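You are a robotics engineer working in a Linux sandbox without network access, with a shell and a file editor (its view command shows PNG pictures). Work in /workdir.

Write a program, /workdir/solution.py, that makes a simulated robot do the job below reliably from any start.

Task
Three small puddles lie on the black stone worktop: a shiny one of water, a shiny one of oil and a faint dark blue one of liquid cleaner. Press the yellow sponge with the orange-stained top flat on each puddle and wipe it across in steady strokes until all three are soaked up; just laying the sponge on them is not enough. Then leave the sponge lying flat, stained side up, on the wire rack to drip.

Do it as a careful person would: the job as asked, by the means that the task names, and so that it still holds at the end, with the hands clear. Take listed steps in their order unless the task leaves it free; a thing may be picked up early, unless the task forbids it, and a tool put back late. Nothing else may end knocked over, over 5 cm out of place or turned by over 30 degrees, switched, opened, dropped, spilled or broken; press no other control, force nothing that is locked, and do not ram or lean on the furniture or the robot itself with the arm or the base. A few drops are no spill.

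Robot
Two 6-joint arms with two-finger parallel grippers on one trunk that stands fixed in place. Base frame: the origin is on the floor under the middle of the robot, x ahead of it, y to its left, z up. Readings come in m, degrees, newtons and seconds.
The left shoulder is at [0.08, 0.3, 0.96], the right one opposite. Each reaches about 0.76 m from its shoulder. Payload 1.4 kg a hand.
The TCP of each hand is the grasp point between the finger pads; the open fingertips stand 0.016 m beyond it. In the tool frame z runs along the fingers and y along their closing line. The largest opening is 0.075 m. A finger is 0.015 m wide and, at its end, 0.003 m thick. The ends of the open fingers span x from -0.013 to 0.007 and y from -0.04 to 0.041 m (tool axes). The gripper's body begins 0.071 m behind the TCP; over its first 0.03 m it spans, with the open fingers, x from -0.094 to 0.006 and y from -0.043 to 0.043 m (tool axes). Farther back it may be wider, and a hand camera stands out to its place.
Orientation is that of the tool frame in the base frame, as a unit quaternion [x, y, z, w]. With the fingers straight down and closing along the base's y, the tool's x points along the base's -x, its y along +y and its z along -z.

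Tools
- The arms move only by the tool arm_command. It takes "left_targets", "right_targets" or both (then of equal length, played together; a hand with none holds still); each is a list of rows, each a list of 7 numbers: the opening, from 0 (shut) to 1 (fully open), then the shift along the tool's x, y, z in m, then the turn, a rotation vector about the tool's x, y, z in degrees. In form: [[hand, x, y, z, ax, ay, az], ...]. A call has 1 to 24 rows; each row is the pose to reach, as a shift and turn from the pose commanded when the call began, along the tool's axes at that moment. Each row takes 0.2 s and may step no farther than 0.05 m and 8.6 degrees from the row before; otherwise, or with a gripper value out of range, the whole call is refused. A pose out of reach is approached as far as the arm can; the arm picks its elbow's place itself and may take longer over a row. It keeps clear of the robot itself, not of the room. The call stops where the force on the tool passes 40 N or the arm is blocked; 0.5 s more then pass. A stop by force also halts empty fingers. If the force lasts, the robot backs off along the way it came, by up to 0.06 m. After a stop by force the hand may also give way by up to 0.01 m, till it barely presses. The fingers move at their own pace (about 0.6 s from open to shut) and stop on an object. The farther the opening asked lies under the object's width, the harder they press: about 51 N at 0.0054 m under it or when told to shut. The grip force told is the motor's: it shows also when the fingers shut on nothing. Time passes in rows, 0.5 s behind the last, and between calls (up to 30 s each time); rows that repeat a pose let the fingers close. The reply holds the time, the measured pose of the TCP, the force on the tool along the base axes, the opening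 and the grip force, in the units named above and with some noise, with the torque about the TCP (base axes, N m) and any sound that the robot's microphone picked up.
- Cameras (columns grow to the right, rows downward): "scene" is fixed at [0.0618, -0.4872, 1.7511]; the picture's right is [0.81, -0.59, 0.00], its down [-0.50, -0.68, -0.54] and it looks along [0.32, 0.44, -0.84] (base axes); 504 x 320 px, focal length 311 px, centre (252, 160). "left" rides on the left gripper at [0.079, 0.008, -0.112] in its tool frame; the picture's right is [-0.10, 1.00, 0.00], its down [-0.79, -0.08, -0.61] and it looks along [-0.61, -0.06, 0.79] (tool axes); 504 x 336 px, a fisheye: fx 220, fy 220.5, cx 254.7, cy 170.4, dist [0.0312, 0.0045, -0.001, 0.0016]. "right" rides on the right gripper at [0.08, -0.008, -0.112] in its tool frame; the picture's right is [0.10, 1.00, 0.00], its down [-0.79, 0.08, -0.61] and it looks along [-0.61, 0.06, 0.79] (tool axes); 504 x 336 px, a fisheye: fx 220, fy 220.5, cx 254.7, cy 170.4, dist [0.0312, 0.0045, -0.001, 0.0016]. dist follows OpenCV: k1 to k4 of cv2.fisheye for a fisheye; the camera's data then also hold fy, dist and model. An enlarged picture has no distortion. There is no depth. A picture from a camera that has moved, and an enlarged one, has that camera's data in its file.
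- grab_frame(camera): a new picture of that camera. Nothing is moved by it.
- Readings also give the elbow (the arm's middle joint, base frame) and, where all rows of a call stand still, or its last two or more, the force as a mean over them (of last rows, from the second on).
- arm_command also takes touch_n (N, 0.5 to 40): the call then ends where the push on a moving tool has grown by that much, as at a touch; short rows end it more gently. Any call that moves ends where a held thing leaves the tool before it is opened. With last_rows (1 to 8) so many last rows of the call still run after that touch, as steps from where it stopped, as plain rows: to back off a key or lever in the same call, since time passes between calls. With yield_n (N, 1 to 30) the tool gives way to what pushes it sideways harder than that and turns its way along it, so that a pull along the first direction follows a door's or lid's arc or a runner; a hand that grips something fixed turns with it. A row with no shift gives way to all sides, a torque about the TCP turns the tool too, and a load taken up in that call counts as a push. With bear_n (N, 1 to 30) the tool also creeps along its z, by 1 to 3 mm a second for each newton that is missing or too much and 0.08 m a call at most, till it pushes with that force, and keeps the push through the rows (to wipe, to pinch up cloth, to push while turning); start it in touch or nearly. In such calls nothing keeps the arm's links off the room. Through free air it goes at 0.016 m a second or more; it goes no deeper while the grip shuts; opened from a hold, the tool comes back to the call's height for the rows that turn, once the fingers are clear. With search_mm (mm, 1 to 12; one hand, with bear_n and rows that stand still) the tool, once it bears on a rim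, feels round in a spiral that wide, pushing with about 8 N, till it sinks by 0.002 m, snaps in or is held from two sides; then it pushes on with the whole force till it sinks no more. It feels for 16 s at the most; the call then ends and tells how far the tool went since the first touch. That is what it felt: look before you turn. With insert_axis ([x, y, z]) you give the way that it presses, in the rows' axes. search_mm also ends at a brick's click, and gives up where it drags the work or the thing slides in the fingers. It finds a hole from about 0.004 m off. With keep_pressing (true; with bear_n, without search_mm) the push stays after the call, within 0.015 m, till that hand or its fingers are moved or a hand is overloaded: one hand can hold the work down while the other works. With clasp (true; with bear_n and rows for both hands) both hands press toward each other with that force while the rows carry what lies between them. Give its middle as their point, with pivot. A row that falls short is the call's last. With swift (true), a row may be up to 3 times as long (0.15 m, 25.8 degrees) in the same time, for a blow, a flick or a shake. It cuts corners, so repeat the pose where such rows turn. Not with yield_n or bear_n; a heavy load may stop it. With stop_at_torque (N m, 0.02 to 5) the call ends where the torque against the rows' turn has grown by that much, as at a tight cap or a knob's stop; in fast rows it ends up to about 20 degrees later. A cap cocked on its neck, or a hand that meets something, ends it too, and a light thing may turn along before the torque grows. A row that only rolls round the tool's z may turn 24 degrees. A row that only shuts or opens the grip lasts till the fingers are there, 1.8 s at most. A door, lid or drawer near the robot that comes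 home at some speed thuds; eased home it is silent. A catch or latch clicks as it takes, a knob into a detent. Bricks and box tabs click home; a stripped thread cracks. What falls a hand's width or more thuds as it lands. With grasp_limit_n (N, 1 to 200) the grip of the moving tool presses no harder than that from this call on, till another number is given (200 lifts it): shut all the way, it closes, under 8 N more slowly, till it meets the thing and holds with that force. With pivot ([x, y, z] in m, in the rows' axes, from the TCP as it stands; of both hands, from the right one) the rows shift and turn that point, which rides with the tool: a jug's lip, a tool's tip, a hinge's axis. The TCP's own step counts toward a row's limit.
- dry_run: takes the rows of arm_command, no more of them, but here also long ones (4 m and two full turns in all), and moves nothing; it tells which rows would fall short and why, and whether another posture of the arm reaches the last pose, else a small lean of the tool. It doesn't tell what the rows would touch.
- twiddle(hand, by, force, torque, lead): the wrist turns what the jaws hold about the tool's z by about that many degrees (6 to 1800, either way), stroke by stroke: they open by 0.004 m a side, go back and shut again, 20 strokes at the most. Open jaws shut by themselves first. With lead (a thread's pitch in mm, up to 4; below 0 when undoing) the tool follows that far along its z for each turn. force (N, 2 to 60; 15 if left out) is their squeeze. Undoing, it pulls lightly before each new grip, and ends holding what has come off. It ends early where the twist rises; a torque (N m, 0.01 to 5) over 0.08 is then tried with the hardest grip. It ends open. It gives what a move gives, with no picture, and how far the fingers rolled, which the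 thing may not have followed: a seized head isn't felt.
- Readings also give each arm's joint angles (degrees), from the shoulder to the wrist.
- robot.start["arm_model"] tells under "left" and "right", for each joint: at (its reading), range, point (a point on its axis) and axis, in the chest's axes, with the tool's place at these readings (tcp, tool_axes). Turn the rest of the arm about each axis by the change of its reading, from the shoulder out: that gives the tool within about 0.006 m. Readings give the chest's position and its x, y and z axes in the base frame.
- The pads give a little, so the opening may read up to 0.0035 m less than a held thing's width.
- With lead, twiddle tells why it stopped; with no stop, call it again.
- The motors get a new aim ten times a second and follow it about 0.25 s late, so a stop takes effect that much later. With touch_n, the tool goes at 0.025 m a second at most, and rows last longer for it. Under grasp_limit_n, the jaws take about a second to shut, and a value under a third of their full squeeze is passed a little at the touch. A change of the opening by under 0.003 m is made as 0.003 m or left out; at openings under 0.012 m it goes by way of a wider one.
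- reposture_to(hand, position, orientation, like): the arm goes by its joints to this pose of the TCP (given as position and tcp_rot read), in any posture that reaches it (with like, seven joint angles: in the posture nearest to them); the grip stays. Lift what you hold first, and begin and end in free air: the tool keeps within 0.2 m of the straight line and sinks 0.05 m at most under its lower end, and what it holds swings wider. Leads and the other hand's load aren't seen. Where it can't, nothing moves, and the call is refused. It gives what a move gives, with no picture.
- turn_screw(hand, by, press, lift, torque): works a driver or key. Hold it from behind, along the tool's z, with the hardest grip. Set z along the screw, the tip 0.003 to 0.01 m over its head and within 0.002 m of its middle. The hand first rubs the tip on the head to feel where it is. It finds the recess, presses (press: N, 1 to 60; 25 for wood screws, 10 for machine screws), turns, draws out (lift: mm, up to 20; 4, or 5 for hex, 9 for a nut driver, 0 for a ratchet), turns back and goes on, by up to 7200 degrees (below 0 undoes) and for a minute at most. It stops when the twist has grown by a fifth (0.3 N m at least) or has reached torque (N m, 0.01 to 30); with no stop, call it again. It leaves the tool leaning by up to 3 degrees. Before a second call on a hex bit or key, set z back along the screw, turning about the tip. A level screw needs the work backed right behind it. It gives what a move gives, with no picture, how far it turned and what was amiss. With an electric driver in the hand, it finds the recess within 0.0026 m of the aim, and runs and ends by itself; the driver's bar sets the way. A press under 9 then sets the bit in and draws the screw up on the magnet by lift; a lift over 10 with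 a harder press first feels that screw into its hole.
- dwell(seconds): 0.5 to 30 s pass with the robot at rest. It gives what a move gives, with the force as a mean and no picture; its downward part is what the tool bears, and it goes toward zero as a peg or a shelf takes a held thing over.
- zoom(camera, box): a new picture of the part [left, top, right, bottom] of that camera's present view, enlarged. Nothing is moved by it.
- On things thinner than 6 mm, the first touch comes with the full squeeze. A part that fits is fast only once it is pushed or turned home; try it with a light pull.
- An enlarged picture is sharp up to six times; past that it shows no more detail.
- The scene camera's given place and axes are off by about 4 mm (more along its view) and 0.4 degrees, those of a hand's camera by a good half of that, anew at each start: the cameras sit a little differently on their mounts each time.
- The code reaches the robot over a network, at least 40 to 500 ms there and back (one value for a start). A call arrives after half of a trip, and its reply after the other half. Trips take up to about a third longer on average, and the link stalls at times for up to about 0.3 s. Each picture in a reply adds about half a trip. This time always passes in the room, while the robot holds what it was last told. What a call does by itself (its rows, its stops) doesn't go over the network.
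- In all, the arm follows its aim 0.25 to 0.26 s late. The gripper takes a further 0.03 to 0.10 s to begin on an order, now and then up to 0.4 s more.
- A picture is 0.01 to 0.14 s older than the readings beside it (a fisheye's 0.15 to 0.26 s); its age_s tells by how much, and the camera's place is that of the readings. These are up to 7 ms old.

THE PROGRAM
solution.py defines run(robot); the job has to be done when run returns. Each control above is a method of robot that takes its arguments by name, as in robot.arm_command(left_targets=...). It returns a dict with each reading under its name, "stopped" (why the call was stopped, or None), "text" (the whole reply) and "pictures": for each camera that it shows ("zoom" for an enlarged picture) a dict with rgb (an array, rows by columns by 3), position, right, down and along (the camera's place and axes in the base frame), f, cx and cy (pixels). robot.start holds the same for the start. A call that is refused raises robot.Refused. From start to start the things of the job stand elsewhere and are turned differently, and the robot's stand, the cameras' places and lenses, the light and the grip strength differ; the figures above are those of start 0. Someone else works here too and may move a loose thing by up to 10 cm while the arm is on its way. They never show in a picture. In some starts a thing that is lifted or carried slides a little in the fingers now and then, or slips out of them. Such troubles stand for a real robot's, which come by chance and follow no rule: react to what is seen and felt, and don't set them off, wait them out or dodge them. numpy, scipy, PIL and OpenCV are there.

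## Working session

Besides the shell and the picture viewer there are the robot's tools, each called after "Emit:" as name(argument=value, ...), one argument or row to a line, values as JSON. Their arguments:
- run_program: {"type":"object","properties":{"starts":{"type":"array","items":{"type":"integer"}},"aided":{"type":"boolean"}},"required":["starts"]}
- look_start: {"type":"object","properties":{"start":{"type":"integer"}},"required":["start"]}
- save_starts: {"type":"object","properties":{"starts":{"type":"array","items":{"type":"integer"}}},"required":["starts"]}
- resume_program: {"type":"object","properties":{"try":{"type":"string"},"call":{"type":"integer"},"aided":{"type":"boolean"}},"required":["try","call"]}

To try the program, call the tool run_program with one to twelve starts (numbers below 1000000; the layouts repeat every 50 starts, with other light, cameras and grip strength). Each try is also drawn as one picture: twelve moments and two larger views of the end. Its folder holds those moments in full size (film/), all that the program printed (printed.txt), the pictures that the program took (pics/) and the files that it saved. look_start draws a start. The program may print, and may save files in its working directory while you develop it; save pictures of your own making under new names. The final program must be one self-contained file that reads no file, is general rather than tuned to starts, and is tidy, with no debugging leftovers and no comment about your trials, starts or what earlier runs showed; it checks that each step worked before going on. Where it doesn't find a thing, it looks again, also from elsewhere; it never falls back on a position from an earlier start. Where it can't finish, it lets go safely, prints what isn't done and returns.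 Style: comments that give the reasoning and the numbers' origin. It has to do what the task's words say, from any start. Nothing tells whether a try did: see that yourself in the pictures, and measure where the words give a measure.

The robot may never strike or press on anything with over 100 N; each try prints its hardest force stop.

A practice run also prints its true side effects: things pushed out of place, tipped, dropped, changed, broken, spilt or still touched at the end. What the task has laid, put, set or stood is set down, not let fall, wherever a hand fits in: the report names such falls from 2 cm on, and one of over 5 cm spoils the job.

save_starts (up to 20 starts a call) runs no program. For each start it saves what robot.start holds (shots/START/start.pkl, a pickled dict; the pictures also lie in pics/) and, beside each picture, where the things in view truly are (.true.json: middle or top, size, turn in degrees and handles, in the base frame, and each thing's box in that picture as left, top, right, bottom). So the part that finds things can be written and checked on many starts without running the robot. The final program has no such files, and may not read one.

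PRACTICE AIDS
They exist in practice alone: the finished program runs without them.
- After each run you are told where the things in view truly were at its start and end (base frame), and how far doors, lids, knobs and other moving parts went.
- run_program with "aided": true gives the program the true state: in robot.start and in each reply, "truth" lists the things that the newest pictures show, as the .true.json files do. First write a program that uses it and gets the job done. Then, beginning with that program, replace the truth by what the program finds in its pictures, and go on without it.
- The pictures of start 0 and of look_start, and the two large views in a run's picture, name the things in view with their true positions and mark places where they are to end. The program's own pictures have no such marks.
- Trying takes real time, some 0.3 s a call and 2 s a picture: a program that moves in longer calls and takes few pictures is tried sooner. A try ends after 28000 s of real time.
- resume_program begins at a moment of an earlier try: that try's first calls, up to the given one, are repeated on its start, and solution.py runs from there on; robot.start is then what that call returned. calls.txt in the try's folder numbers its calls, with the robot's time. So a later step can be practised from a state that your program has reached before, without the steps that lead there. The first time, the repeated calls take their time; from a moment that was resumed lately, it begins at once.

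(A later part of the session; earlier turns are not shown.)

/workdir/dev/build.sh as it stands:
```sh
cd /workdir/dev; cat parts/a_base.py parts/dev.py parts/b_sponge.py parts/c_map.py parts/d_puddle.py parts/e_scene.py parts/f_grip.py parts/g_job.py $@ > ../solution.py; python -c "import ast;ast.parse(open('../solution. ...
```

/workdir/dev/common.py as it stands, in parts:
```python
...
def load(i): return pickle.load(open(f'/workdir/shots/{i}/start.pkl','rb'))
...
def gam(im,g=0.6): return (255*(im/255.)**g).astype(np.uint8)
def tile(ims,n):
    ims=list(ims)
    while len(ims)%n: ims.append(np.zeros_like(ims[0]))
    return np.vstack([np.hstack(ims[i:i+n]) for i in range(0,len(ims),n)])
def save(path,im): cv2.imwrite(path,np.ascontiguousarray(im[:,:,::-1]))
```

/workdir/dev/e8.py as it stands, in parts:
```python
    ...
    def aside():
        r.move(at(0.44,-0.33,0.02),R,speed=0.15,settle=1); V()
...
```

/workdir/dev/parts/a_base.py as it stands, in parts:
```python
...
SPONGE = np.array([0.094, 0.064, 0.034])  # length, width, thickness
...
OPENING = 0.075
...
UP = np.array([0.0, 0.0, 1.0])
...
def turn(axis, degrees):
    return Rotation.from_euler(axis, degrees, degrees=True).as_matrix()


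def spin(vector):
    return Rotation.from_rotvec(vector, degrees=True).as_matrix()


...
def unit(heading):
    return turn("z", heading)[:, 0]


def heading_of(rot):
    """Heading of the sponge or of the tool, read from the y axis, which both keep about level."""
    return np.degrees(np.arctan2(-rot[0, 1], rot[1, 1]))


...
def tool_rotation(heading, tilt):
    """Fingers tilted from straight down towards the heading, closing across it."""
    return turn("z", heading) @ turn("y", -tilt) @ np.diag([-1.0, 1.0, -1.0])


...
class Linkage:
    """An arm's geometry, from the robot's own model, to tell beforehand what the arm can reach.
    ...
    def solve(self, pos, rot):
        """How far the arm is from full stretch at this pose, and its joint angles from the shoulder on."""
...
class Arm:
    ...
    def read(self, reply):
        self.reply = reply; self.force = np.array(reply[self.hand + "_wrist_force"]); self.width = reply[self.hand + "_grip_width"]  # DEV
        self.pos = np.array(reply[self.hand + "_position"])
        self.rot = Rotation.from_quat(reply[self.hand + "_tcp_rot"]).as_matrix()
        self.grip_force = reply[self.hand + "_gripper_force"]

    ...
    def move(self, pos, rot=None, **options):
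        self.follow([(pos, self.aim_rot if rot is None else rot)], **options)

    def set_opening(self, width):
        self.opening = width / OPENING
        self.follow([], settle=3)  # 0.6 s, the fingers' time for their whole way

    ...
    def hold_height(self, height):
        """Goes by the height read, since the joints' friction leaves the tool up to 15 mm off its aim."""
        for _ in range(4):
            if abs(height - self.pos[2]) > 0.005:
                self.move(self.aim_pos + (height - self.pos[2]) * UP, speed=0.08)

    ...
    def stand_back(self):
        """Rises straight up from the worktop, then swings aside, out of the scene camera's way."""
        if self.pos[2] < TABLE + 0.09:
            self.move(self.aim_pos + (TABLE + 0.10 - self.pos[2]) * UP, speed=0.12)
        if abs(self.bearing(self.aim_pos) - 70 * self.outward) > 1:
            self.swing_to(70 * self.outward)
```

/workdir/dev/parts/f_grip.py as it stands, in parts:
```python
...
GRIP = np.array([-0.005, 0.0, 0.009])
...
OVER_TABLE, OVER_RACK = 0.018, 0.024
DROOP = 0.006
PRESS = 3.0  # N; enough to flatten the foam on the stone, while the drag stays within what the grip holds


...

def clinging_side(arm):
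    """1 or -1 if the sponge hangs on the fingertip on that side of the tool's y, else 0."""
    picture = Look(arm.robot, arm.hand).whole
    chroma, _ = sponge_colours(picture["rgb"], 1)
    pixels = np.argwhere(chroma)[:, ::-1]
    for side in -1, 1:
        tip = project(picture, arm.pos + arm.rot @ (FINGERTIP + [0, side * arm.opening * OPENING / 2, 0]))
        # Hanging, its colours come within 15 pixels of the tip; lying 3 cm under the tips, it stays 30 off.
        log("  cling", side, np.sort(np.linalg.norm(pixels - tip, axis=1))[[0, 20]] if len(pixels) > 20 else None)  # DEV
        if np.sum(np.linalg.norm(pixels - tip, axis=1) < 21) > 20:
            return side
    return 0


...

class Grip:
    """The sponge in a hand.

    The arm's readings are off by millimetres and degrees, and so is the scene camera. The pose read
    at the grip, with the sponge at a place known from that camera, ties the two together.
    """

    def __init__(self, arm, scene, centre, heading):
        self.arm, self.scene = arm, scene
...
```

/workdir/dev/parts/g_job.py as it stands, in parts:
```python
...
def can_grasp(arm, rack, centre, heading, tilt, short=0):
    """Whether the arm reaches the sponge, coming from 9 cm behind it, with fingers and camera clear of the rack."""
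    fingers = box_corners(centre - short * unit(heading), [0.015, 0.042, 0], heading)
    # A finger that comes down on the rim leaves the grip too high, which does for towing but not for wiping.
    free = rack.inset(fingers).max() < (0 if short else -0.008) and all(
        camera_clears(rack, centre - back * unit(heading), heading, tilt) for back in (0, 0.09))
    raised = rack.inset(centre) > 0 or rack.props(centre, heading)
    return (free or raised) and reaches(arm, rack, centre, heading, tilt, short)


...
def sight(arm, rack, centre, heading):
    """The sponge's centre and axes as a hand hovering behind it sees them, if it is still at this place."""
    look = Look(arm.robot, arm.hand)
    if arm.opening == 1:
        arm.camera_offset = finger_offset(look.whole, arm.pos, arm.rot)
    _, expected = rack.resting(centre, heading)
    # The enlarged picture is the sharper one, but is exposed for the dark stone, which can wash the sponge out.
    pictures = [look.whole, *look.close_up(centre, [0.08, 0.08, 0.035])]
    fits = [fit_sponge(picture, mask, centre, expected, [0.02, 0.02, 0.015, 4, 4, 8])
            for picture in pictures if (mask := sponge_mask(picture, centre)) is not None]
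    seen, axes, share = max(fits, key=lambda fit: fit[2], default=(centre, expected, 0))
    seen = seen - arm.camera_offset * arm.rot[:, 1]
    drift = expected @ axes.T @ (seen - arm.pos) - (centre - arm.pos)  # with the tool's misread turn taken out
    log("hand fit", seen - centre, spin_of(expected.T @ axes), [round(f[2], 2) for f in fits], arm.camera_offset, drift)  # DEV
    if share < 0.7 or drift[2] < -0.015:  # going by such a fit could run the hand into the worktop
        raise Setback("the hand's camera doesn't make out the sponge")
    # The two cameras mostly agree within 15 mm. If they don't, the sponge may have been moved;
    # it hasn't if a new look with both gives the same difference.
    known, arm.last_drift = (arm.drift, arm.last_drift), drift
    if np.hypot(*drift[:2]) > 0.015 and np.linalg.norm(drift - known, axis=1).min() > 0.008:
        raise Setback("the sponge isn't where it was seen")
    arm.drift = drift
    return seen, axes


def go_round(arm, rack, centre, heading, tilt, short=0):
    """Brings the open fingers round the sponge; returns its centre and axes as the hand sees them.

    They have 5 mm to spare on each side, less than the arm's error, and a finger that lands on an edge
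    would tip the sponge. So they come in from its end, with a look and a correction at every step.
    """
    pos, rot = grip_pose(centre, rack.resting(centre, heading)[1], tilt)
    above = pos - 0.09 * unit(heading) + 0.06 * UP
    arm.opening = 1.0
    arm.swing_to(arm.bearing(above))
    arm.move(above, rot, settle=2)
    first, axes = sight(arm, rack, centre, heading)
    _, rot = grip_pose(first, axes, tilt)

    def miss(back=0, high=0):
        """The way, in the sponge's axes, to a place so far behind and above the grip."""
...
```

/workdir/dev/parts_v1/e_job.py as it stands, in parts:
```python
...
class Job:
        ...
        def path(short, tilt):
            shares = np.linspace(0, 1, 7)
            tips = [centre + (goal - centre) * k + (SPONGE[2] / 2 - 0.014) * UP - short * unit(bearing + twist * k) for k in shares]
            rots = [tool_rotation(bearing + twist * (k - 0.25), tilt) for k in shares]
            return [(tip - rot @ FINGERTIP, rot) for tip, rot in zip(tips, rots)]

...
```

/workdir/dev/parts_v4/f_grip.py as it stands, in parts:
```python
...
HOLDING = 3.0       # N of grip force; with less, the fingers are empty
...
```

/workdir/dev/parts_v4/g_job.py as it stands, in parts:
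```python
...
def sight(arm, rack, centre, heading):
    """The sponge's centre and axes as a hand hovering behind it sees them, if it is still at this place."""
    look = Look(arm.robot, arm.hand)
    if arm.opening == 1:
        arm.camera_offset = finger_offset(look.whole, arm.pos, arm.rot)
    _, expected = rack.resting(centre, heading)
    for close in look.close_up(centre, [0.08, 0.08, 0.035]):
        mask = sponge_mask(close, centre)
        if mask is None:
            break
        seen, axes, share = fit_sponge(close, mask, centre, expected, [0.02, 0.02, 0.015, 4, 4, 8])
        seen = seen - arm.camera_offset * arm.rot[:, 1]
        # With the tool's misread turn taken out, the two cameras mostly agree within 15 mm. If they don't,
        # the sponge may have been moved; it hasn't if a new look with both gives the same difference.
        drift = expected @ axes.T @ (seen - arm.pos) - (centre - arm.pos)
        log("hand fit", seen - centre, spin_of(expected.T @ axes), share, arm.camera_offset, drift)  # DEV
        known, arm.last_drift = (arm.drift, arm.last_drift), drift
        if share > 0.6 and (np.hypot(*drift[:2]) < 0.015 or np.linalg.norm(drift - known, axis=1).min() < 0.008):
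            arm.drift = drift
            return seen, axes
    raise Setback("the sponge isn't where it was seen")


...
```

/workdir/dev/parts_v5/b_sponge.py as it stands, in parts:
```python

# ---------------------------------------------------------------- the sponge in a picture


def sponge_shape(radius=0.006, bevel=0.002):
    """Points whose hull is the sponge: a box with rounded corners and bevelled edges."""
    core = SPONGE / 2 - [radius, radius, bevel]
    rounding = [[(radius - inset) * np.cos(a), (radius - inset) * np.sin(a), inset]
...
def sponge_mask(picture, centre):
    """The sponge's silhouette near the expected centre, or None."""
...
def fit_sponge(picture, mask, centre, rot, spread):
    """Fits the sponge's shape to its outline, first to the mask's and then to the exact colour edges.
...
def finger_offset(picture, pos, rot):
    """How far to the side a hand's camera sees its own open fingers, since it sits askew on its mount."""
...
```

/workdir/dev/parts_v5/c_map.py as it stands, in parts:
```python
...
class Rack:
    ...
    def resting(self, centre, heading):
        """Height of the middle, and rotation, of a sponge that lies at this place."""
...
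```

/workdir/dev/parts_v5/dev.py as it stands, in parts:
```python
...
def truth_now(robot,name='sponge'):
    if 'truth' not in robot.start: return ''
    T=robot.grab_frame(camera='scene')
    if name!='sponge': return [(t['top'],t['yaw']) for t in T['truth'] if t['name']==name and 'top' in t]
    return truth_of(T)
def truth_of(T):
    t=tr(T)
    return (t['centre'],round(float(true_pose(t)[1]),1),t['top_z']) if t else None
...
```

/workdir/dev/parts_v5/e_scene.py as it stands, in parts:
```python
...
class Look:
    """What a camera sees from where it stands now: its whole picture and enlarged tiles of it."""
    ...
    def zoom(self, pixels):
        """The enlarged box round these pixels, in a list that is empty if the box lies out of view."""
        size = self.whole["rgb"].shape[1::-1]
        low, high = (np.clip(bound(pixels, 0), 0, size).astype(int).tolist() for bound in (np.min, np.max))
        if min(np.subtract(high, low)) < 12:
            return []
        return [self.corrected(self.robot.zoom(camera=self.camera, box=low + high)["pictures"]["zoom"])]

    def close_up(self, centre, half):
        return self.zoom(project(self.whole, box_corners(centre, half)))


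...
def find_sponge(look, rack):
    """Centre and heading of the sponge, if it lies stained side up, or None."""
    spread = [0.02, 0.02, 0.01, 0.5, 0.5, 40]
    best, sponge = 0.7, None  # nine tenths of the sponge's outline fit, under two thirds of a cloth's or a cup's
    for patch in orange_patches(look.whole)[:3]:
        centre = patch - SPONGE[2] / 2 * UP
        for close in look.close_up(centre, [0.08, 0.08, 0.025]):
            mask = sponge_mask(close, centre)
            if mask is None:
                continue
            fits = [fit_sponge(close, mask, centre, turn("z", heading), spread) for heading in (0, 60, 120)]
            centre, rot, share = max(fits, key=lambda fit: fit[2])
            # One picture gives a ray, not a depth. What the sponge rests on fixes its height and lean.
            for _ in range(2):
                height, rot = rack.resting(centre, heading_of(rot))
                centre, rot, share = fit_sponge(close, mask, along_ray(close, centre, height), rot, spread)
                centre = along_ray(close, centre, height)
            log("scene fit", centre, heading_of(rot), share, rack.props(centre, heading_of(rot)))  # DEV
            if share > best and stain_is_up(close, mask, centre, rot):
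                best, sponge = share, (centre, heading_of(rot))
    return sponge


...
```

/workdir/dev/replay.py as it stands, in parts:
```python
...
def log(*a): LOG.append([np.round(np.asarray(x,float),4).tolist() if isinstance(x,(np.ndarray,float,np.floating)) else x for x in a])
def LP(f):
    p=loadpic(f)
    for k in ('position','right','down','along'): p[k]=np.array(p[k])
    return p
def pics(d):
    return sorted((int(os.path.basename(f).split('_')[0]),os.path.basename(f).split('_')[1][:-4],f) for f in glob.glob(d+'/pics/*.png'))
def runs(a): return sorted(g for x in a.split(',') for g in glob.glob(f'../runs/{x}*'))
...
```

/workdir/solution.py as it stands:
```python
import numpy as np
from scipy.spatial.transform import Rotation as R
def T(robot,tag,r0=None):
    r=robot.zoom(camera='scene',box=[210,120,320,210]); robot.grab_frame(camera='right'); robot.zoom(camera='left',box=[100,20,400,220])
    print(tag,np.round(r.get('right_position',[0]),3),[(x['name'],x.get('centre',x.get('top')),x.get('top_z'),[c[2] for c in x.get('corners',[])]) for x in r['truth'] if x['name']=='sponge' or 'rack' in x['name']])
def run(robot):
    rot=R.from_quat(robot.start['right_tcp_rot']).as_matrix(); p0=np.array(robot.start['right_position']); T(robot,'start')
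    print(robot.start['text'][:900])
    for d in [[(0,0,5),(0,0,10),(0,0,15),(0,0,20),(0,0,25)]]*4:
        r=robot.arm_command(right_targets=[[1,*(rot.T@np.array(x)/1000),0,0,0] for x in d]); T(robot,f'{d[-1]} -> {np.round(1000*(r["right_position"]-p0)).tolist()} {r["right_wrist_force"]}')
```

Emit:
resume_program(
  try="049_start412",
  call=394,
  aided=true,
)

```text
start 412: the program ran to its end; ended at 550 s after 19 calls; force stops 2, the hardest at 40 N; side effects: drying rack is still touched; picture: runs/050_start412/film.png
truly, at the start (base frame, m): sponge middle [0.568, -0.035, 0.917]; drying rack top [0.6, 0.16, 0.918], turned 0.0 degrees; drying rack middle [0.6, 0.16, 0.909], turned 0.0 degrees
truly, at the end (base frame, m): sponge middle [0.529, 0.116, 0.935]; drying rack top [0.6, 0.16, 0.918], turned 0.0 degrees; drying rack middle [0.6, 0.16, 0.909], turned 0.0 degrees; top left island unit drawer middle [0.567, -0.04, 0.769], slid to 0.0 (shut 0.0, open 0.475); second left island unit drawer middle [0.567, -0.04, 0.628], slid to 0.0 (shut 0.0, open 0.475); empty portion cup middle [0.71, -0.205, 0.917], turned -90.0 degrees; empty portion cup middle [0.795, -0.22, 0.917], turned -90.0 degrees
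truly, parts that move: top left island unit drawer slides from 0 (shut) to 475 (open) mm: 0 at the start, 0 to 0 on the way, 0 at the end; second left island unit drawer slides from 0 (shut) to 475 (open) mm: 0 at the start, 0 to 0 on the way, 0 at the end; third left island unit drawer slides from 0 (shut) to 475 (open) mm: 0 at the start, 0 to 0 on the way, 0 at the end; middle island unit drawer slides from 0 (shut) to 475 (open) mm: 0 at the start, 0 to 0 on the way, 0 at the end
start [0] [('sponge', [0.529, 0.116, 0.935], 0.95, [0.947, 0.947, 0.922, 0.936]), ('drying rack', [0.6, 0.16, 0.918], None, []), ('drying rack', [0.6, 0.16, 0.909], None, [])]
clock: 535.1
left_position: [0.1568, 0.5606, 1.0392]
left_tcp_rot: [-0.569, 0.815, 0.062, 0.086]
left_wrist_force: [-0.1, 0.3, 0.2]
left_mean force: [-0.04, 0.05, 0.23]
left_moment: [-0.01, -0.05, 0.0]
left_grip_width: 0.075
left_gripper_force: 0.1
left_joint angles: [-69.5, 1.1, 0.0, 89.0, 77.7, 90.2, 0.3]
left_elbow: [0.0691, 0.323, 1.224]
right_position: [0.5177, 0.1272, 0.9581]
right_tcp_rot: [-0.304, 0.856, 0.162, 0.386]
right_wrist_force: [-0.4, -0.1, 5.0]
right_mean force: [1.33, 1.19, 4.47]
right_moment: [-0.05, 0.13, -0.04]
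right_grip_width: 0.075
right_gripper_force: 0.1
right_joint angles: [42.9, 49.2, 0.0, 51.1, 30.1, 90.4, 3.6]
right_elbow: [0.221, -0.1499, 1.1321]
right joints allow a turn about the tool's z of: [110.0, -120.0]
chest position: [0.0001, -0.0001, 0.96]
chest axes: [[1.0, 0.0, 0.0001], [0.0, 1.0, 0.0], [-0.0001, 0.0, 1.0]]
(0, 0, 25) -> [-4.0, -4.0, 7.0] [-6.8, -7.4, -3.1] [0] [('sponge', [0.529, 0.116, 0.935], 0.95, [0.947, 0.936, 0.937, 0.936]), ('drying rack', [0.6, 0.16, 0.918], None, []), ('drying rack', [0.6, 0.16, 0.909], None, [])]
(0, 0, 25) -> [-4.0, -4.0, 30.0] [-8.7, -7.4, -3.2] [0] [('sponge', [0.529, 0.116, 0.935], 0.95, [0.947, 0.936, 0.937, 0.936]), ('drying rack', [0.6, 0.16, 0.918], None, []), ('drying rack', [0.6, 0.16, 0.909], None, [])]
(0, 0, 25) -> [-11.0, -11.0, 5.0] [-4.9, -4.5, -8.9] [0] [('sponge', [0.529, 0.116, 0.935], 0.95, [0.947, 0.936, 0.947, 0.936]), ('drying rack', [0.6, 0.16, 0.918], None, []), ('drying rack', [0.6, 0.16, 0.909], None, [])]
(0, 0, 25) -> [-13.0, -13.0, 12.0] [6.6, 5.7, 1.5] [0] [('sponge', [0.529, 0.116, 0.935], 0.95, [0.947, 0.936, 0.947, 0.936]), ('drying rack', [0.6, 0.16, 0.918], None, []), ('drying rack', [0.6, 0.16, 0.909], None, [])]
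```

```bash
cd /workdir/dev; python - <<'EOF'
from replay import *
d='../runs/050_start412'
P=pics(d); print([(p[0],p[1]) for p in P][-20:])
P=P[-15:]
ims=[cv2.resize(LP(p[2])['rgb'],(504,380)) for p in P]
save('../view/a.png',tile(ims[:12],3))
EOF
cat ../runs/050_start412/calls.txt | tail -22; ls ../runs/050_start412/pics | tail
```

```text
[(439, 'zoom'), (440, 'right'), (441, 'zoom'), (443, 'zoom'), (444, 'right'), (445, 'zoom'), (447, 'zoom'), (448, 'right'), (449, 'zoom'), (451, 'zoom'), (452, 'right'), (453, 'zoom'), (455, 'zoom'), (456, 'right'), (457, 'zoom')]
392 532.4 s arm_command
393 533.4 s arm_command
394 535.1 s arm_command
395 535.4 s zoom
396 535.9 s grab_frame
397 536.3 s zoom
398 538.2 s arm_command
399 538.5 s zoom
400 539.0 s grab_frame
401 539.4 s zoom
402 541.4 s arm_command
403 541.7 s zoom
404 542.1 s grab_frame
405 542.6 s zoom
406 545.2 s arm_command
407 545.5 s zoom
408 546.0 s grab_frame
409 546.7 s zoom
410 548.6 s arm_command
411 548.9 s zoom
412 549.3 s grab_frame
413 549.7 s zoom
452_right.json
452_right.png
453_zoom.json
453_zoom.png
455_zoom.json
455_zoom.png
456_right.json
456_right.png
457_zoom.json
457_zoom.png
```

View /workdir/view/a.png

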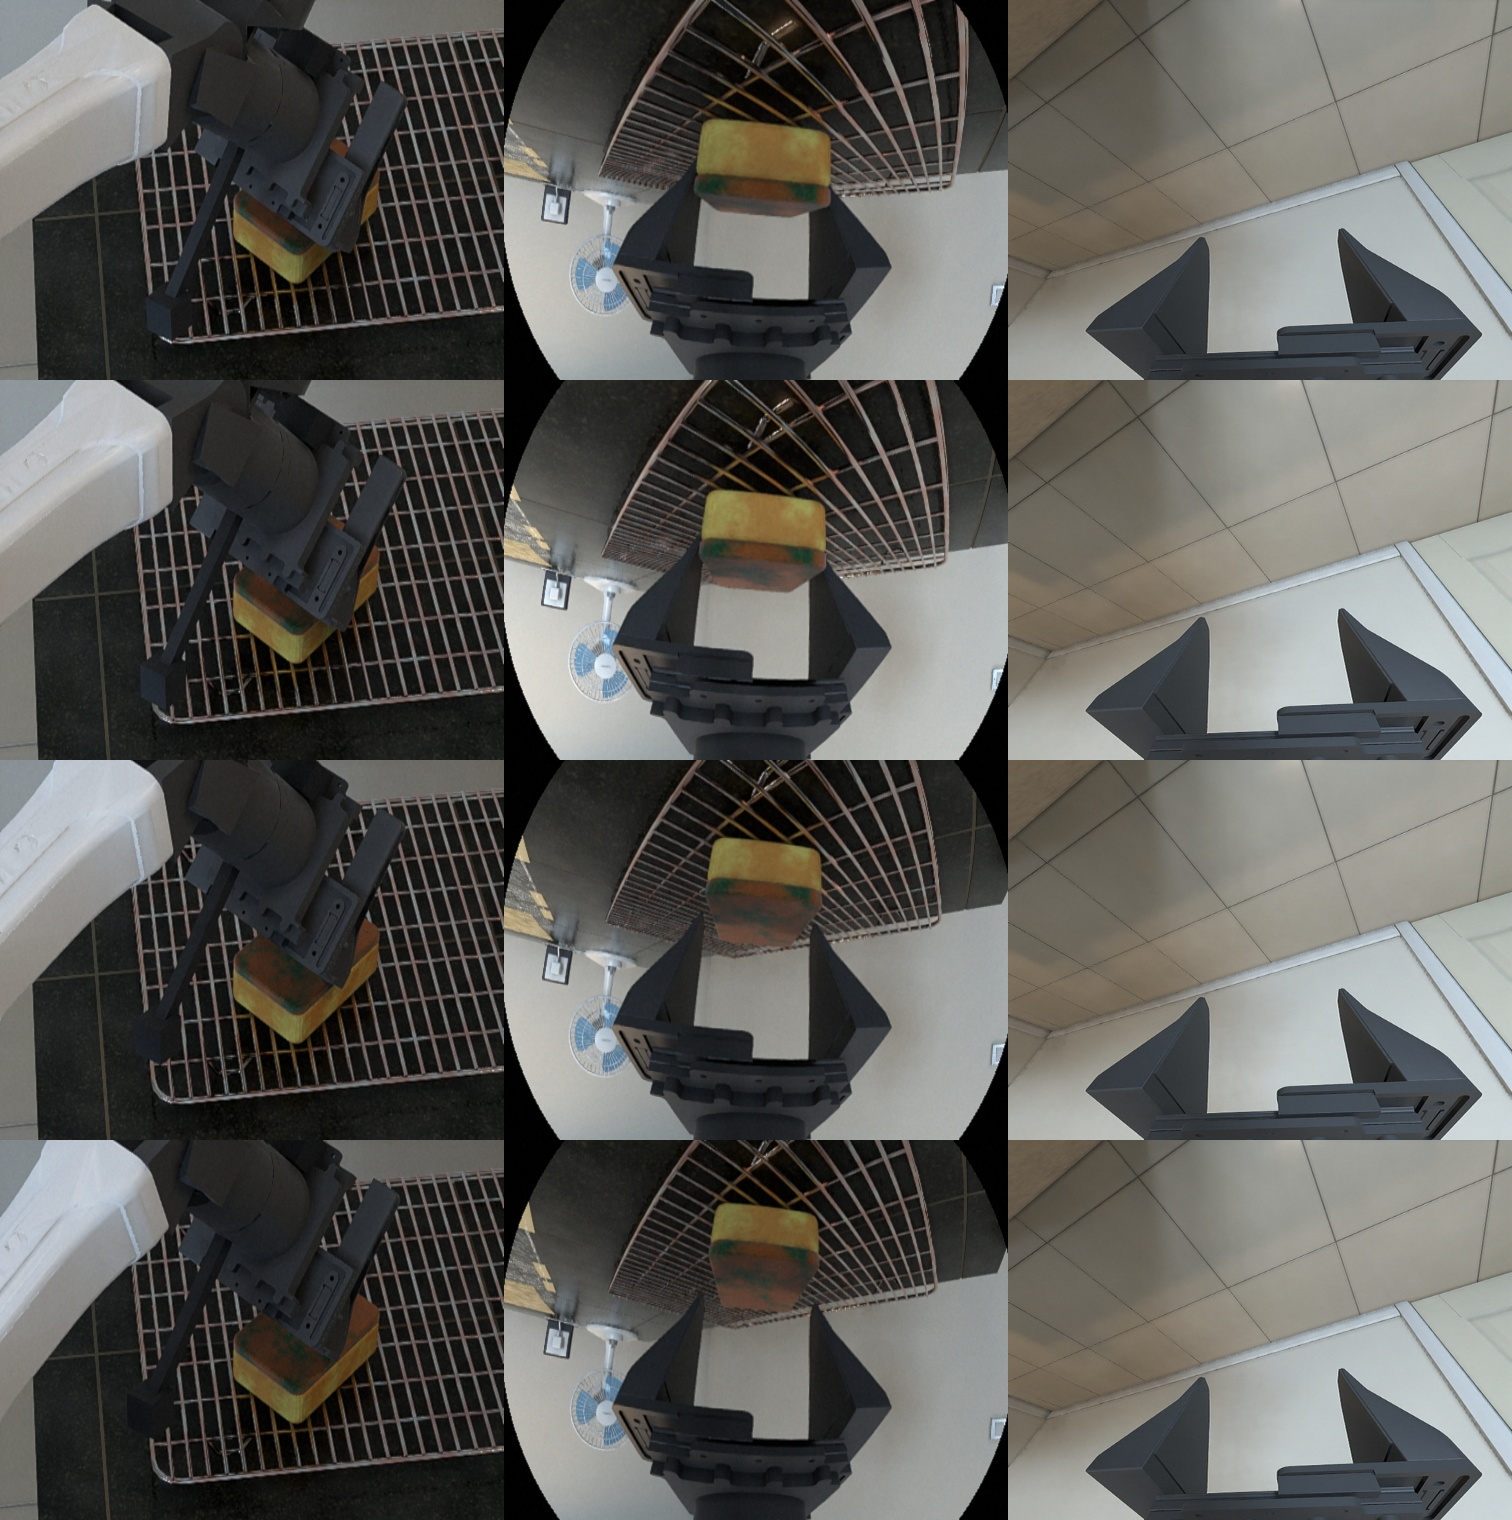

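```bash
cd /workdir/dev; cat > r4.py <<'EOF'
import numpy as np
from scipy.spatial.transform import Rotation as R
def S(r,tag):
    rot=R.from_quat(r['right_tcp_rot']).as_matrix()
    print(tag,r['clock'],r['right_position'],'tilt %.1f'%np.degrees(np.arccos(-rot[2,2])),r['right_wrist_force'],r['right_joint angles'],r['stopped'],[l for l in r['text'].splitlines() if not l.startswith(('left','right','chest','clock'))])
def run(robot):
    rot=R.from_quat(robot.start['right_tcp_rot']).as_matrix(); S(robot.start,'start')
    for d in [[(0,0,5),(0,0,10),(0,0,15),(0,0,20),(0,0,25)]]*4:
        r=robot.arm_command(right_targets=[[1,*(rot.T@np.array(x)/1000),0,0,0] for x in d]); S(r,'rise')
        S(robot.dwell(seconds=1),'  dwell'); z=robot.zoom(camera='scene',box=[215,160,285,215]); print('   cam',np.round(robot.grab_frame(camera='right')['pictures']['right']['position'],3))
EOF
cp r4.py ../solution.py
```

```text
(no output)
```

Emit:
resume_program(
  try="049_start412",
  call=394,
  aided=true,
)

```text
start 412: the program ran to its end; ended at 554 s after 16 calls; force stops 2, the hardest at 40 N; side effects: none; picture: runs/051_start412/film.png
truly, at the start (base frame, m): sponge middle [0.568, -0.035, 0.917]; drying rack top [0.6, 0.16, 0.918], turned 0.0 degrees; drying rack middle [0.6, 0.16, 0.909], turned 0.0 degrees
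truly, at the end (base frame, m): sponge middle [0.529, 0.116, 0.935]; drying rack top [0.6, 0.16, 0.918], turned 0.0 degrees; drying rack middle [0.6, 0.16, 0.909], turned 0.0 degrees; top left island unit drawer middle [0.567, -0.04, 0.769], slid to 0.0 (shut 0.0, open 0.475); second left island unit drawer middle [0.567, -0.04, 0.628], slid to 0.0 (shut 0.0, open 0.475); empty portion cup middle [0.71, -0.205, 0.917], turned -90.0 degrees; empty portion cup middle [0.795, -0.22, 0.917], turned -90.0 degrees
truly, parts that move: top left island unit drawer slides from 0 (shut) to 475 (open) mm: 0 at the start, 0 to 0 on the way, 0 at the end; second left island unit drawer slides from 0 (shut) to 475 (open) mm: 0 at the start, 0 to 0 on the way, 0 at the end
start 535.1 [0.5177, 0.1272, 0.9581] tilt 49.5 [-0.4, -0.1, 5.0] [42.9, 49.2, 0.0, 51.1, 30.1, 90.4, 3.6] None []
rise 536.9 [0.5141, 0.1232, 0.9648] tilt 46.9 [-6.4, -7.1, -2.4] [42.8, 51.1, 0.0, 44.6, 37.4, 90.4, 3.6] None []
  dwell 538.7 [0.5139, 0.1232, 0.9648] tilt 46.9 [-6.7, -5.6, -2.3] [42.8, 51.1, 0.0, 44.6, 37.5, 90.4, 3.6] None []
   cam [0.416 0.03  0.983]
rise 541.4 [0.5146, 0.1243, 0.9901] tilt 46.9 [-8.0, -9.3, -3.5] [42.9, 54.4, 0.0, 32.6, 46.1, 90.4, 3.6] None []
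  dwell 543.2 [0.5144, 0.1244, 0.99] tilt 46.9 [-6.3, -6.5, -2.7] [42.9, 54.4, 0.0, 32.5, 46.2, 90.4, 3.6] None []
   cam [0.416 0.031 1.008]
rise 546.2 [0.5087, 0.1195, 0.9749] tilt 43.0 [-2.3, -3.0, -5.8] [42.9, 57.8, 0.0, 27.4, 51.8, 90.3, 3.7] stopped in row 5 (right hand): the force on the tool passed its limit at 40 N (the readings are from after the stop); the commanded pose is now the measured one ['stops so far: 1, the hardest at 40 N', 'stopped in row 5 (right hand): the force on the tool passed its limit at 40 N (the readings are from after the stop); the commanded pose is now the measured one']
  dwell 548.2 [0.51, 0.1196, 0.9768] tilt 43.4 [8.5, 7.6, 2.8] [42.8, 57.1, 0.0, 28.7, 50.7, 90.3, 3.7] None ['stops so far: 1, the hardest at 40 N']
   cam [0.413 0.027 1.003]
rise 551.0 [0.5065, 0.1165, 0.9874] tilt 43.2 [-8.4, -8.6, -4.5] [42.7, 57.7, 0.0, 24.8, 54.3, 90.0, 3.8] stopped in row 4 (right hand): the force on the tool passed its limit at 40 N (the readings are from after the stop); the commanded pose is now the measured one ['stops so far: 2, the hardest at 40 N', 'stopped in row 4 (right hand): the force on the tool passed its limit at 40 N (the readings are from after the stop); the commanded pose is now the measured one']
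  dwell 552.8 [0.5029, 0.114, 0.965] tilt 40.4 [9.9, 8.7, 1.8] [42.8, 57.9, 0.0, 28.2, 53.5, 90.0, 3.8] None ['stops so far: 2, the hardest at 40 N']
   cam [0.407 0.022 0.999]
```

```bash
cd /workdir/dev; cat > r5.py <<'EOF'
import numpy as np
from scipy.spatial.transform import Rotation as R
def S(r,tag):
    rot=R.from_quat(r['right_tcp_rot']).as_matrix()
    print(tag,r['clock'],r['right_position'],'tilt %.1f'%np.degrees(np.arccos(-rot[2,2])),r['right_wrist_force'],r['right_joint angles'],r['stopped'])
def run(robot):
    S(robot.start,'start')
    robot.zoom(camera='scene',box=[230,140,310,205]); robot.grab_frame(camera='right'); S(robot.dwell(seconds=1),'dwell')
EOF
cp r5.py ../solution.py
```

```text
(no output)
```

Emit:
resume_program(
  try="049_start412",
  call=394,
  aided=true,
)

```text
start 412: the program ran to its end; ended at 538 s after 3 calls; force stops 0; side effects: drying rack is still touched; picture: runs/052_start412/film.png
truly, at the start (base frame, m): sponge middle [0.568, -0.035, 0.917]; drying rack top [0.6, 0.16, 0.918], turned 0.0 degrees; drying rack middle [0.6, 0.16, 0.909], turned 0.0 degrees
truly, at the end (base frame, m): sponge middle [0.529, 0.116, 0.935]; drying rack top [0.6, 0.16, 0.918], turned 0.0 degrees; drying rack middle [0.6, 0.16, 0.909], turned 0.0 degrees; top left island unit drawer middle [0.567, -0.04, 0.769], slid to 0.0 (shut 0.0, open 0.475); second left island unit drawer middle [0.567, -0.04, 0.628], slid to 0.0 (shut 0.0, open 0.475); empty portion cup middle [0.71, -0.205, 0.917], turned -90.0 degrees; empty portion cup middle [0.795, -0.22, 0.917], turned -90.0 degrees
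truly, parts that move: top left island unit drawer slides from 0 (shut) to 475 (open) mm: 0 at the start, 0 to 0 on the way, 0 at the end; second left island unit drawer slides from 0 (shut) to 475 (open) mm: 0 at the start, 0 to 0 on the way, 0 at the end
start 535.1 [0.5177, 0.1272, 0.9581] tilt 49.5 [-0.4, -0.1, 5.0] [42.9, 49.2, 0.0, 51.1, 30.1, 90.4, 3.6] None
dwell 537.8 [0.5177, 0.1273, 0.9581] tilt 49.5 [1.1, 0.6, 4.1] [42.9, 49.2, 0.0, 51.1, 30.1, 90.4, 3.6] None
```

Emit:
resume_program(
  try="049_start412",
  call=397,
  aided=true,
)

```text
start 412: the program ran to its end; ended at 545 s after 3 calls; force stops 0; side effects: drying rack is still touched; picture: runs/053_start412/film.png
truly, at the start (base frame, m): sponge middle [0.568, -0.035, 0.917]; drying rack top [0.6, 0.16, 0.918], turned 0.0 degrees; drying rack middle [0.6, 0.16, 0.909], turned 0.0 degrees
truly, at the end (base frame, m): sponge middle [0.529, 0.116, 0.935]; drying rack top [0.6, 0.16, 0.918], turned 0.0 degrees; drying rack middle [0.6, 0.16, 0.909], turned 0.0 degrees; top left island unit drawer middle [0.567, -0.04, 0.769], slid to 0.0 (shut 0.0, open 0.475); second left island unit drawer middle [0.567, -0.04, 0.628], slid to 0.0 (shut 0.0, open 0.475); empty portion cup middle [0.71, -0.205, 0.917], turned -90.0 degrees; empty portion cup middle [0.795, -0.22, 0.917], turned -90.0 degrees
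truly, parts that move: top left island unit drawer slides from 0 (shut) to 475 (open) mm: 0 at the start, 0 to 0 on the way, 0 at the end; second left island unit drawer slides from 0 (shut) to 475 (open) mm: 0 at the start, 0 to 0 on the way, 0 at the end
start 542.4 [0.5107, 0.1173, 0.928] tilt 45.0 [9.0, 8.4, 5.2] [42.6, 50.4, 0.0, 53.2, 31.5, 90.1, 3.6] None
dwell 545.1 [0.5196, 0.1256, 0.9572] tilt 50.2 [7.2, 6.7, 8.3] [42.5, 48.7, 0.0, 52.6, 28.6, 90.0, 3.6] None
```

```bash
cd /workdir/dev; python - <<'EOF'
from replay import *
ims=[]
for d in runs('052,053'):
    P=pics(d)[-2:]
    ims+=[cv2.resize(gam(LP(p[2])['rgb'],0.7),(756,570)) for p in P]
save('../view/a.png',tile(ims,2))
EOF
```

```text
(no output)
```

View /workdir/view/a.png

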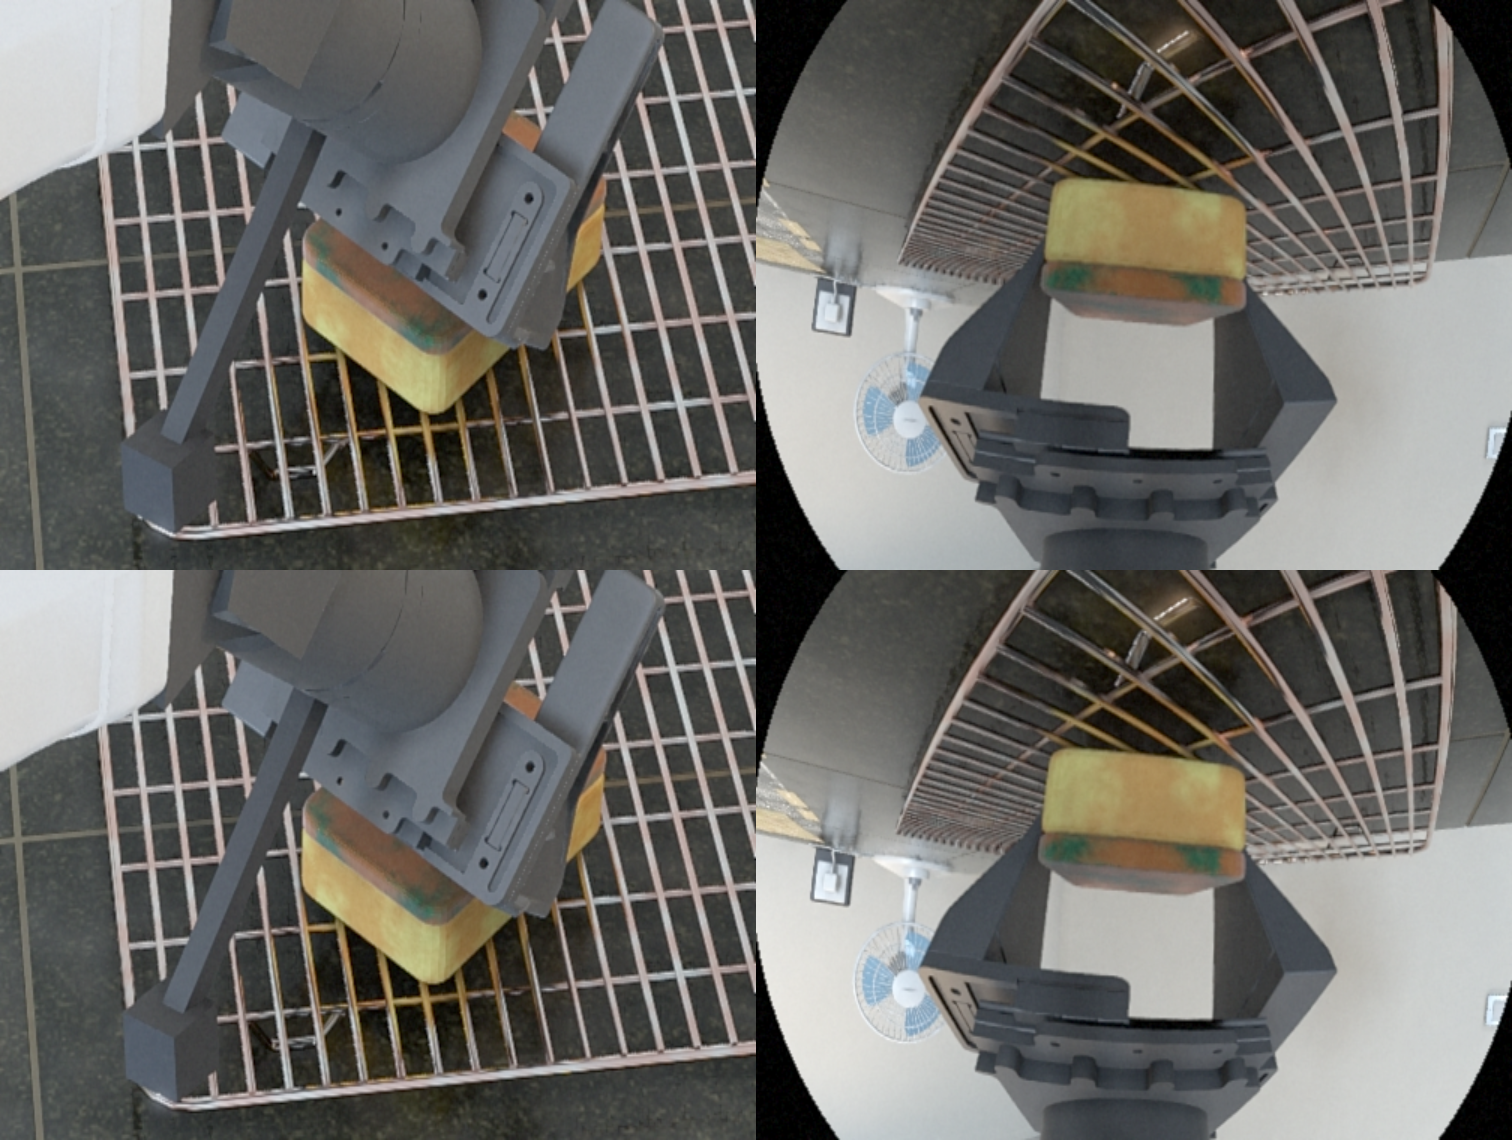

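```bash
cd /workdir/dev; cat > t_slack.py <<'EOF'
from replay import *
st=pickle.load(open('../shots/12/start.pkl','rb')); LK={h[0]:Linkage(st,h) for h in('left','right')}
rows=[]
for d in runs(sys.argv[1]):
    if not os.path.exists(d+'/log.txt'): continue
    L=open(d+'/log.txt').read().splitlines()
    for i,l in enumerate(L):
        m=re.match(r'  ([lr]) t=(\S+) p=(\[.*?\]) off=(\[.*?\]) rot=(\[.*?\]) tilt=(\S+) hd=(\S+) F=(\[.*?\]) w=(\S+)',l)
        if not m: continue
        p,o,r,F=(np.array(eval(m[k])) for k in (3,4,5,8)); rot=spin(-r)@tool_rotation(float(m[7]),float(m[6]))
        s=LK[m[1]].solve(p-o/1000,rot)[0]
        rows.append((s,np.linalg.norm(F),float(m[9]),'STOP' in l and 'force' in l,d[-12:],float(m[2]),L[i+1][:12] if i+1<len(L) else ''))
S=np.array([r[0] for r in rows]); F=np.array([r[1] for r in rows])
for a,b in zip([-9,0,2,4,6,8,10,15,20,30],[0,2,4,6,8,10,15,20,30,60]):
    k=(S*1000>=a)&(S*1000<b)
    if k.any(): print(a,b,k.sum(),np.round(np.percentile(F[k],[50,90,100]),1))
print([r for r in rows if r[3]])
for r in sorted(rows)[:25]: print(np.round(r[:3],4),r[4:])
EOF
python t_slack.py 03,04
```

```text
-9 0 101 [ 6.6 12.9 15.2]
0 2 44 [ 7.3 12.6 22.8]
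2 4 50 [ 8.3 13.2 16.3]
4 6 74 [ 8.9 13.8 16.2]
6 8 84 [ 8.6 13.9 16.2]
8 10 61 [ 9.7 15.2 17. ]
10 15 232 [ 8.6 14.5 17.4]
15 20 322 [ 8.1 13.9 17.4]
20 30 775 [ 7.4 13.1 17.6]
30 60 1989 [ 6.4 10.9 17. ]
[]
[-0.0115  4.6957  0.0342] ('036_start345', 132.0, '  r t=133.2 ')
[-0.0115  6.0975  0.0344] ('032_start345', 172.3, '  r t=173.3 ')
[-0.0111  6.9181  0.0342] ('037_start345', 130.5, '  r t=131.8 ')
[-0.0106  2.3     0.0749] ('/031_start45', 107.0, 'SHORT ["righ')
[-0.01    5.317   0.0338] ('/031_start45', 104.5, 'INJECT drop ')
[-0.0094  5.2972  0.0352] ('049_start417', 274.8, '  r t=275.9 ')
[-0.0094  7.4155  0.0336] ('034_start345', 96.1, '  r t=97.1 p')
[-0.009   3.9026  0.0749] ('/031_start45', 106.0, '  r t=107.0 ')
[-9.00000e-03  1.29294e+01  3.42000e-02] ('036_start345', 93.5, '  r t=94.5 p')
[-8.60000e-03  1.02465e+01  3.38000e-02] ('044_start317', 546.5, '  r t=548.0 ')
[-8.50000e-03  1.04943e+01  3.48000e-02] ('049_start445', 299.6, '  r t=300.5 ')
[-0.0083  6.2121  0.0348] ('049_start445', 93.1, '  r t=94.1 p')
[-7.6000e-03  8.5358e+00  3.3800e-02] ('037_start317', 229.5, '  r t=230.8 ')
[-7.6000e-03  8.4386e+00  3.3000e-02] ('034_start317', 438.6, '  r t=439.8 ')
[-0.0067  5.5579  0.0344] ('032_start345', 228.8, "SHORT ['righ")
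[-6.70000e-03  1.26115e+01  3.44000e-02] ('032_start345', 92.4, '  r t=93.5 p')
[-6.7000e-03  9.1351e+00  3.3600e-02] ('034_start345', 195.9, '  r t=197.2 ')
[-6.40000e-03  1.28565e+01  3.44000e-02] ('032_start345', 340.3, '  r t=341.3 ')
[-6.40000e-03  1.17243e+01  3.38000e-02] ('/031_start45', 103.1, 'slid [-0.003')
[-6.20000e-03  1.43475e+01  3.50000e-02] ('049_start417', 135.1, '  r t=136.1 ')
[-5.9000e-03  1.5171e+01  3.3800e-02] ('044_start317', 560.4, '  r t=561.9 ')
[-0.0059  2.6268  0.0295] ('037_start317', 73.5, '  l t=78.9 p')
[-5.80000e-03  1.26416e+01  3.36000e-02] ('034_start345', 154.6, '  r t=155.7 ')
[-5.70000e-03  1.28581e+01  3.38000e-02] ('037_start317', 175.8, '  r t=177.2 ')
[-5.7000e-03  5.8146e+00  4.5700e-02] ('038_start319', 52.6, '  r t=53.4 p')
```

```bash
cd /workdir/dev; cp -r parts parts_v6bad; python - <<'EOF'
s=open('parts/f_grip.py').read()
a=s.index('def clinging_side'); b=s.index('class Grip:')
new='''def see_sponge(arm, centre, axes):
    """Centre and axes of the sponge as a hand hovering behind it sees them, and the share of its outline that fits."""
    look = Look(arm.robot, arm.hand)
    if arm.opening == 1:
        arm.camera_offset = finger_offset(look.whole, arm.pos, arm.rot)
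    # The enlarged picture is the sharper one, but is exposed for the dark stone, which can wash the sponge out.
    pictures = [look.whole, *look.close_up(centre, [0.08, 0.08, 0.035])]
    fits = [fit_sponge(picture, mask, centre, axes, [0.02, 0.02, 0.015, 4, 4, 8])
            for picture in pictures if (mask := sponge_mask(picture, centre)) is not None]
    log("  shares", [round(fit[2], 2) for fit in fits])  # DEV
    seen, axes, share = max(fits, key=lambda fit: fit[2], default=(centre, axes, 0))
    return seen - arm.camera_offset * arm.rot[:, 1], axes, share


def withdraw(arm):
    """Takes the fingers off the sponge and back to where they hover behind it.

    A finger that rubs on the way can lift the sponge with it. So they first rise by its thickness and
    a margin, slowly and straight up, since on a slanted way the joints' friction pulls them aside.
    """
    arm.move(np.r_[arm.aim_pos[:2], arm.pos[2] + SPONGE[2] + 0.012], speed=0.03)
    arm.move(arm.aim_pos + 0.02 * UP - HOVER * unit(heading_of(arm.rot)), speed=0.08, settle=2)


def release(arm):
    """Lets go of the sponge and looks whether it stays behind; if not, brings it down from where it hangs."""
    arm.set_opening(OPENING)
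    low, axes = arm.pos, turn("z", heading_of(arm.rot))
    withdraw(arm)
    log("released", see_sponge(arm, low - axes @ GRIP, axes)[0] - low + axes @ GRIP, truth_now(arm.robot))  # DEV
    if see_sponge(arm, low - axes @ GRIP, axes)[2] < GOOD_FIT:
        log("CLINGS")  # DEV
        arm.hold_height(low[2])
        withdraw(arm)


'''
s=s[:a]+new+s[b:]
s=s.replace('''DROOP = 0.006
''','''DROOP = 0.006
HOVER = 0.09  # from this far behind the sponge and 6 cm up, the hand's camera sees all of it
''')
open('parts/f_grip.py','w').write(s)

s=open('parts/g_job.py').read()
a=s.index('    look = Look(arm.robot, arm.hand)\n    if arm.opening == 1:'); b=s.index('    drift = expected @')
s=s[:a]+'''    _, expected = rack.resting(centre, heading)
    seen, axes, share = see_sponge(arm, centre, expected)
'''+s[b:]
s=s.replace('[round(f[2], 2) for f in fits], arm.camera_offset','share, arm.camera_offset')
s=s.replace('if share < 0.7 or','if share < GOOD_FIT or')
s=s.replace('for back in (0, 0.09))','for back in (0, HOVER))').replace('above = pos - 0.09 * unit(heading)','above = pos - HOVER * unit(heading)')
s=s.replace('coming from 9 cm behind it, with','coming from behind it, with')
open('parts/g_job.py','w').write(s)

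s=open('parts/e_scene.py').read()
s=s.replace('''    best, sponge = 0.7, None  # nine tenths of the sponge's outline fit, under two thirds of a cloth's or a cup's
''','''    best, sponge = GOOD_FIT, None
''')
open('parts/e_scene.py','w').write(s)
s=open('parts/b_sponge.py').read()
s=s.replace('''a picture


def sponge_shape''','''a picture

GOOD_FIT = 0.7  # nine tenths of the sponge's outline fit its shape, under two thirds of a cloth's or a cup's


def sponge_shape''')
open('parts/b_sponge.py','w').write(s)
EOF
grep -n "release\|withdraw" parts/*.py; grep -n "def release" -A8 parts_v5/a_base.py
```

```text
parts/f_grip.py:45:def withdraw(arm):
parts/f_grip.py:55:def release(arm):
parts/f_grip.py:59:    withdraw(arm)
parts/f_grip.py:60:    log("released", see_sponge(arm, low - axes @ GRIP, axes)[0] - low + axes @ GRIP, truth_now(arm.robot))  # DEV
parts/f_grip.py:64:        withdraw(arm)
parts/g_job.py:123:    release(arm)
parts/g_job.py:160:    withdraw(arm)
parts/g_job.py:215:                release(grip.arm)
235:    def release(self):
236-        """Opens, and draws the fingers up and a little back, away from the sponge's far end."""
237-        self.set_opening(OPENING)
238-        self.move(self.aim_pos + 0.06 * UP - 0.015 * unit(heading_of(self.aim_rot)), speed=0.08)
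239-
240-    def swing_to(self, bearing):
241-        """Swings round the shoulder, drawn in and 14 cm up, clear of the worktop and of the other arm."""
242-        now = self.bearing(self.aim_pos)
243-        bearings = np.linspace(now, bearing, 2 + int(abs(bearing - now) / 25))
```

```bash
cd /workdir/dev; python - <<'EOF'
s=open('parts/f_grip.py').read()
s=s.replace('''    arm.set_opening(OPENING)
    low, axes = arm.pos, turn("z", heading_of(arm.rot))
    withdraw(arm)
    log("released", see_sponge(arm, low - axes @ GRIP, axes)[0] - low + axes @ GRIP, truth_now(arm.robot))  # DEV
    if see_sponge(arm, low - axes @ GRIP, axes)[2] < GOOD_FIT:
''','''    held = arm.grip_force >= HOLDING
    arm.set_opening(OPENING)
    low, axes = arm.pos, turn("z", heading_of(arm.rot))
    withdraw(arm)
    log("released", held, truth_now(arm.robot))  # DEV
    if held and see_sponge(arm, low - axes @ GRIP, axes)[2] < GOOD_FIT:
''')
open('parts/f_grip.py','w').write(s)
EOF
cat > r6.py <<'EOF'


def run(robot):
    import pickle
    robot.start['arm_model']=pickle.load(open('/workdir/shots/%d/start.pkl'%LAY,'rb'))['arm_model']
    a=Arm(robot,'right'); T=lambda tag:print(tag,truth_of(robot.grab_frame(camera='scene')),np.round(a.pos,3))
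    a.aim_pos=a.pos-np.array(OFF); a.grip_force=9
    global withdraw
    good=withdraw; calls=[]
    def first(arm):
        if QUICK and not calls:
            arm.move(arm.aim_pos + 0.06 * UP - 0.015 * unit(heading_of(arm.aim_rot)), speed=0.08); T('quick')
            arm.move(arm.aim_pos + 0.006 * UP - 0.075 * unit(heading_of(arm.aim_rot)), speed=0.08,settle=2)
        else: good(arm)
        calls.append(1); T('withdrawn'); robot.zoom(camera='right',box=[130,10,380,200])
    withdraw=first
    a.set_opening=lambda w:None
    T('start'); release(a); a.stand_back(); T('end')
    print(open('log.txt').read())
EOF
grep -n "t=" ../runs/044_start348/log.txt | awk -F't=' '{split($2,a," "); print a[1], $0}' > /dev/null; sed -n 297,302p ../runs/044_start348/calls.txt; sed -n 105,109p ../runs/038_start307/calls.txt
t=$(sed -n 299p ../runs/044_start348/calls.txt | cut -d' ' -f2); grep -B1 -A1 "t=$t" ../runs/044_start348/log.txt
t=$(sed -n 107p ../runs/038_start307/calls.txt | cut -d' ' -f2); grep -B1 -A1 "t=$t" ../runs/038_start307/log.txt
```

```text
297 383.0 s arm_command
298 384.2 s arm_command
299 386.2 s arm_command
300 387.8 s arm_command
301 388.9 s arm_command
302 394.2 s arm_command
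105 129.8 s arm_command
106 130.8 s arm_command
107 132.4 s arm_command
108 134.0 s arm_command
109 135.0 s arm_command
  r t=384.2 p=[0.58, 0.027, 0.931] off=[2, 7, 9] rot=[1, -1, 0] tilt=43 hd=3 F=[8.6, 7.7, 4.7] w=0.0354 gf=8.5
  r t=386.2 p=[0.578, 0.028, 0.928] off=[1, 7, 6] rot=[1, -1, 0] tilt=43 hd=3 F=[2.7, 2.4, 0.8] w=0.075 gf=0.0
  r t=387.8 p=[0.566, 0.017, 0.977] off=[0, 4, -5] rot=[0, 0, 0] tilt=42 hd=3 F=[-5.2, -4.2, -1.3] w=0.075 gf=0.1
  r t=130.8 p=[0.59, -0.089, 0.936] off=[4, 2, 10] rot=[0, -1, 0] tilt=37 hd=0 F=[11.2, 5.8, 5.2] w=0.0347 gf=8.4
  r t=132.4 p=[0.588, -0.091, 0.93] off=[2, 0, 4] rot=[0, -1, 0] tilt=37 hd=0 F=[-6.2, -3.1, -1.7] w=0.0749 gf=0.0
  r t=134.0 p=[0.573, -0.095, 0.981] off=[2, -4, -5] rot=[0, 0, 0] tilt=36 hd=0 F=[-8.4, -5.1, -4.7] w=0.0749 gf=0.0
```

```bash
cd /workdir/dev; (cat r6.py; echo "LAY=48; OFF=[0.001,0.007,0.006]; QUICK=True") > r6x.py; sh build.sh r6x.py
```

```text
(no output)
```

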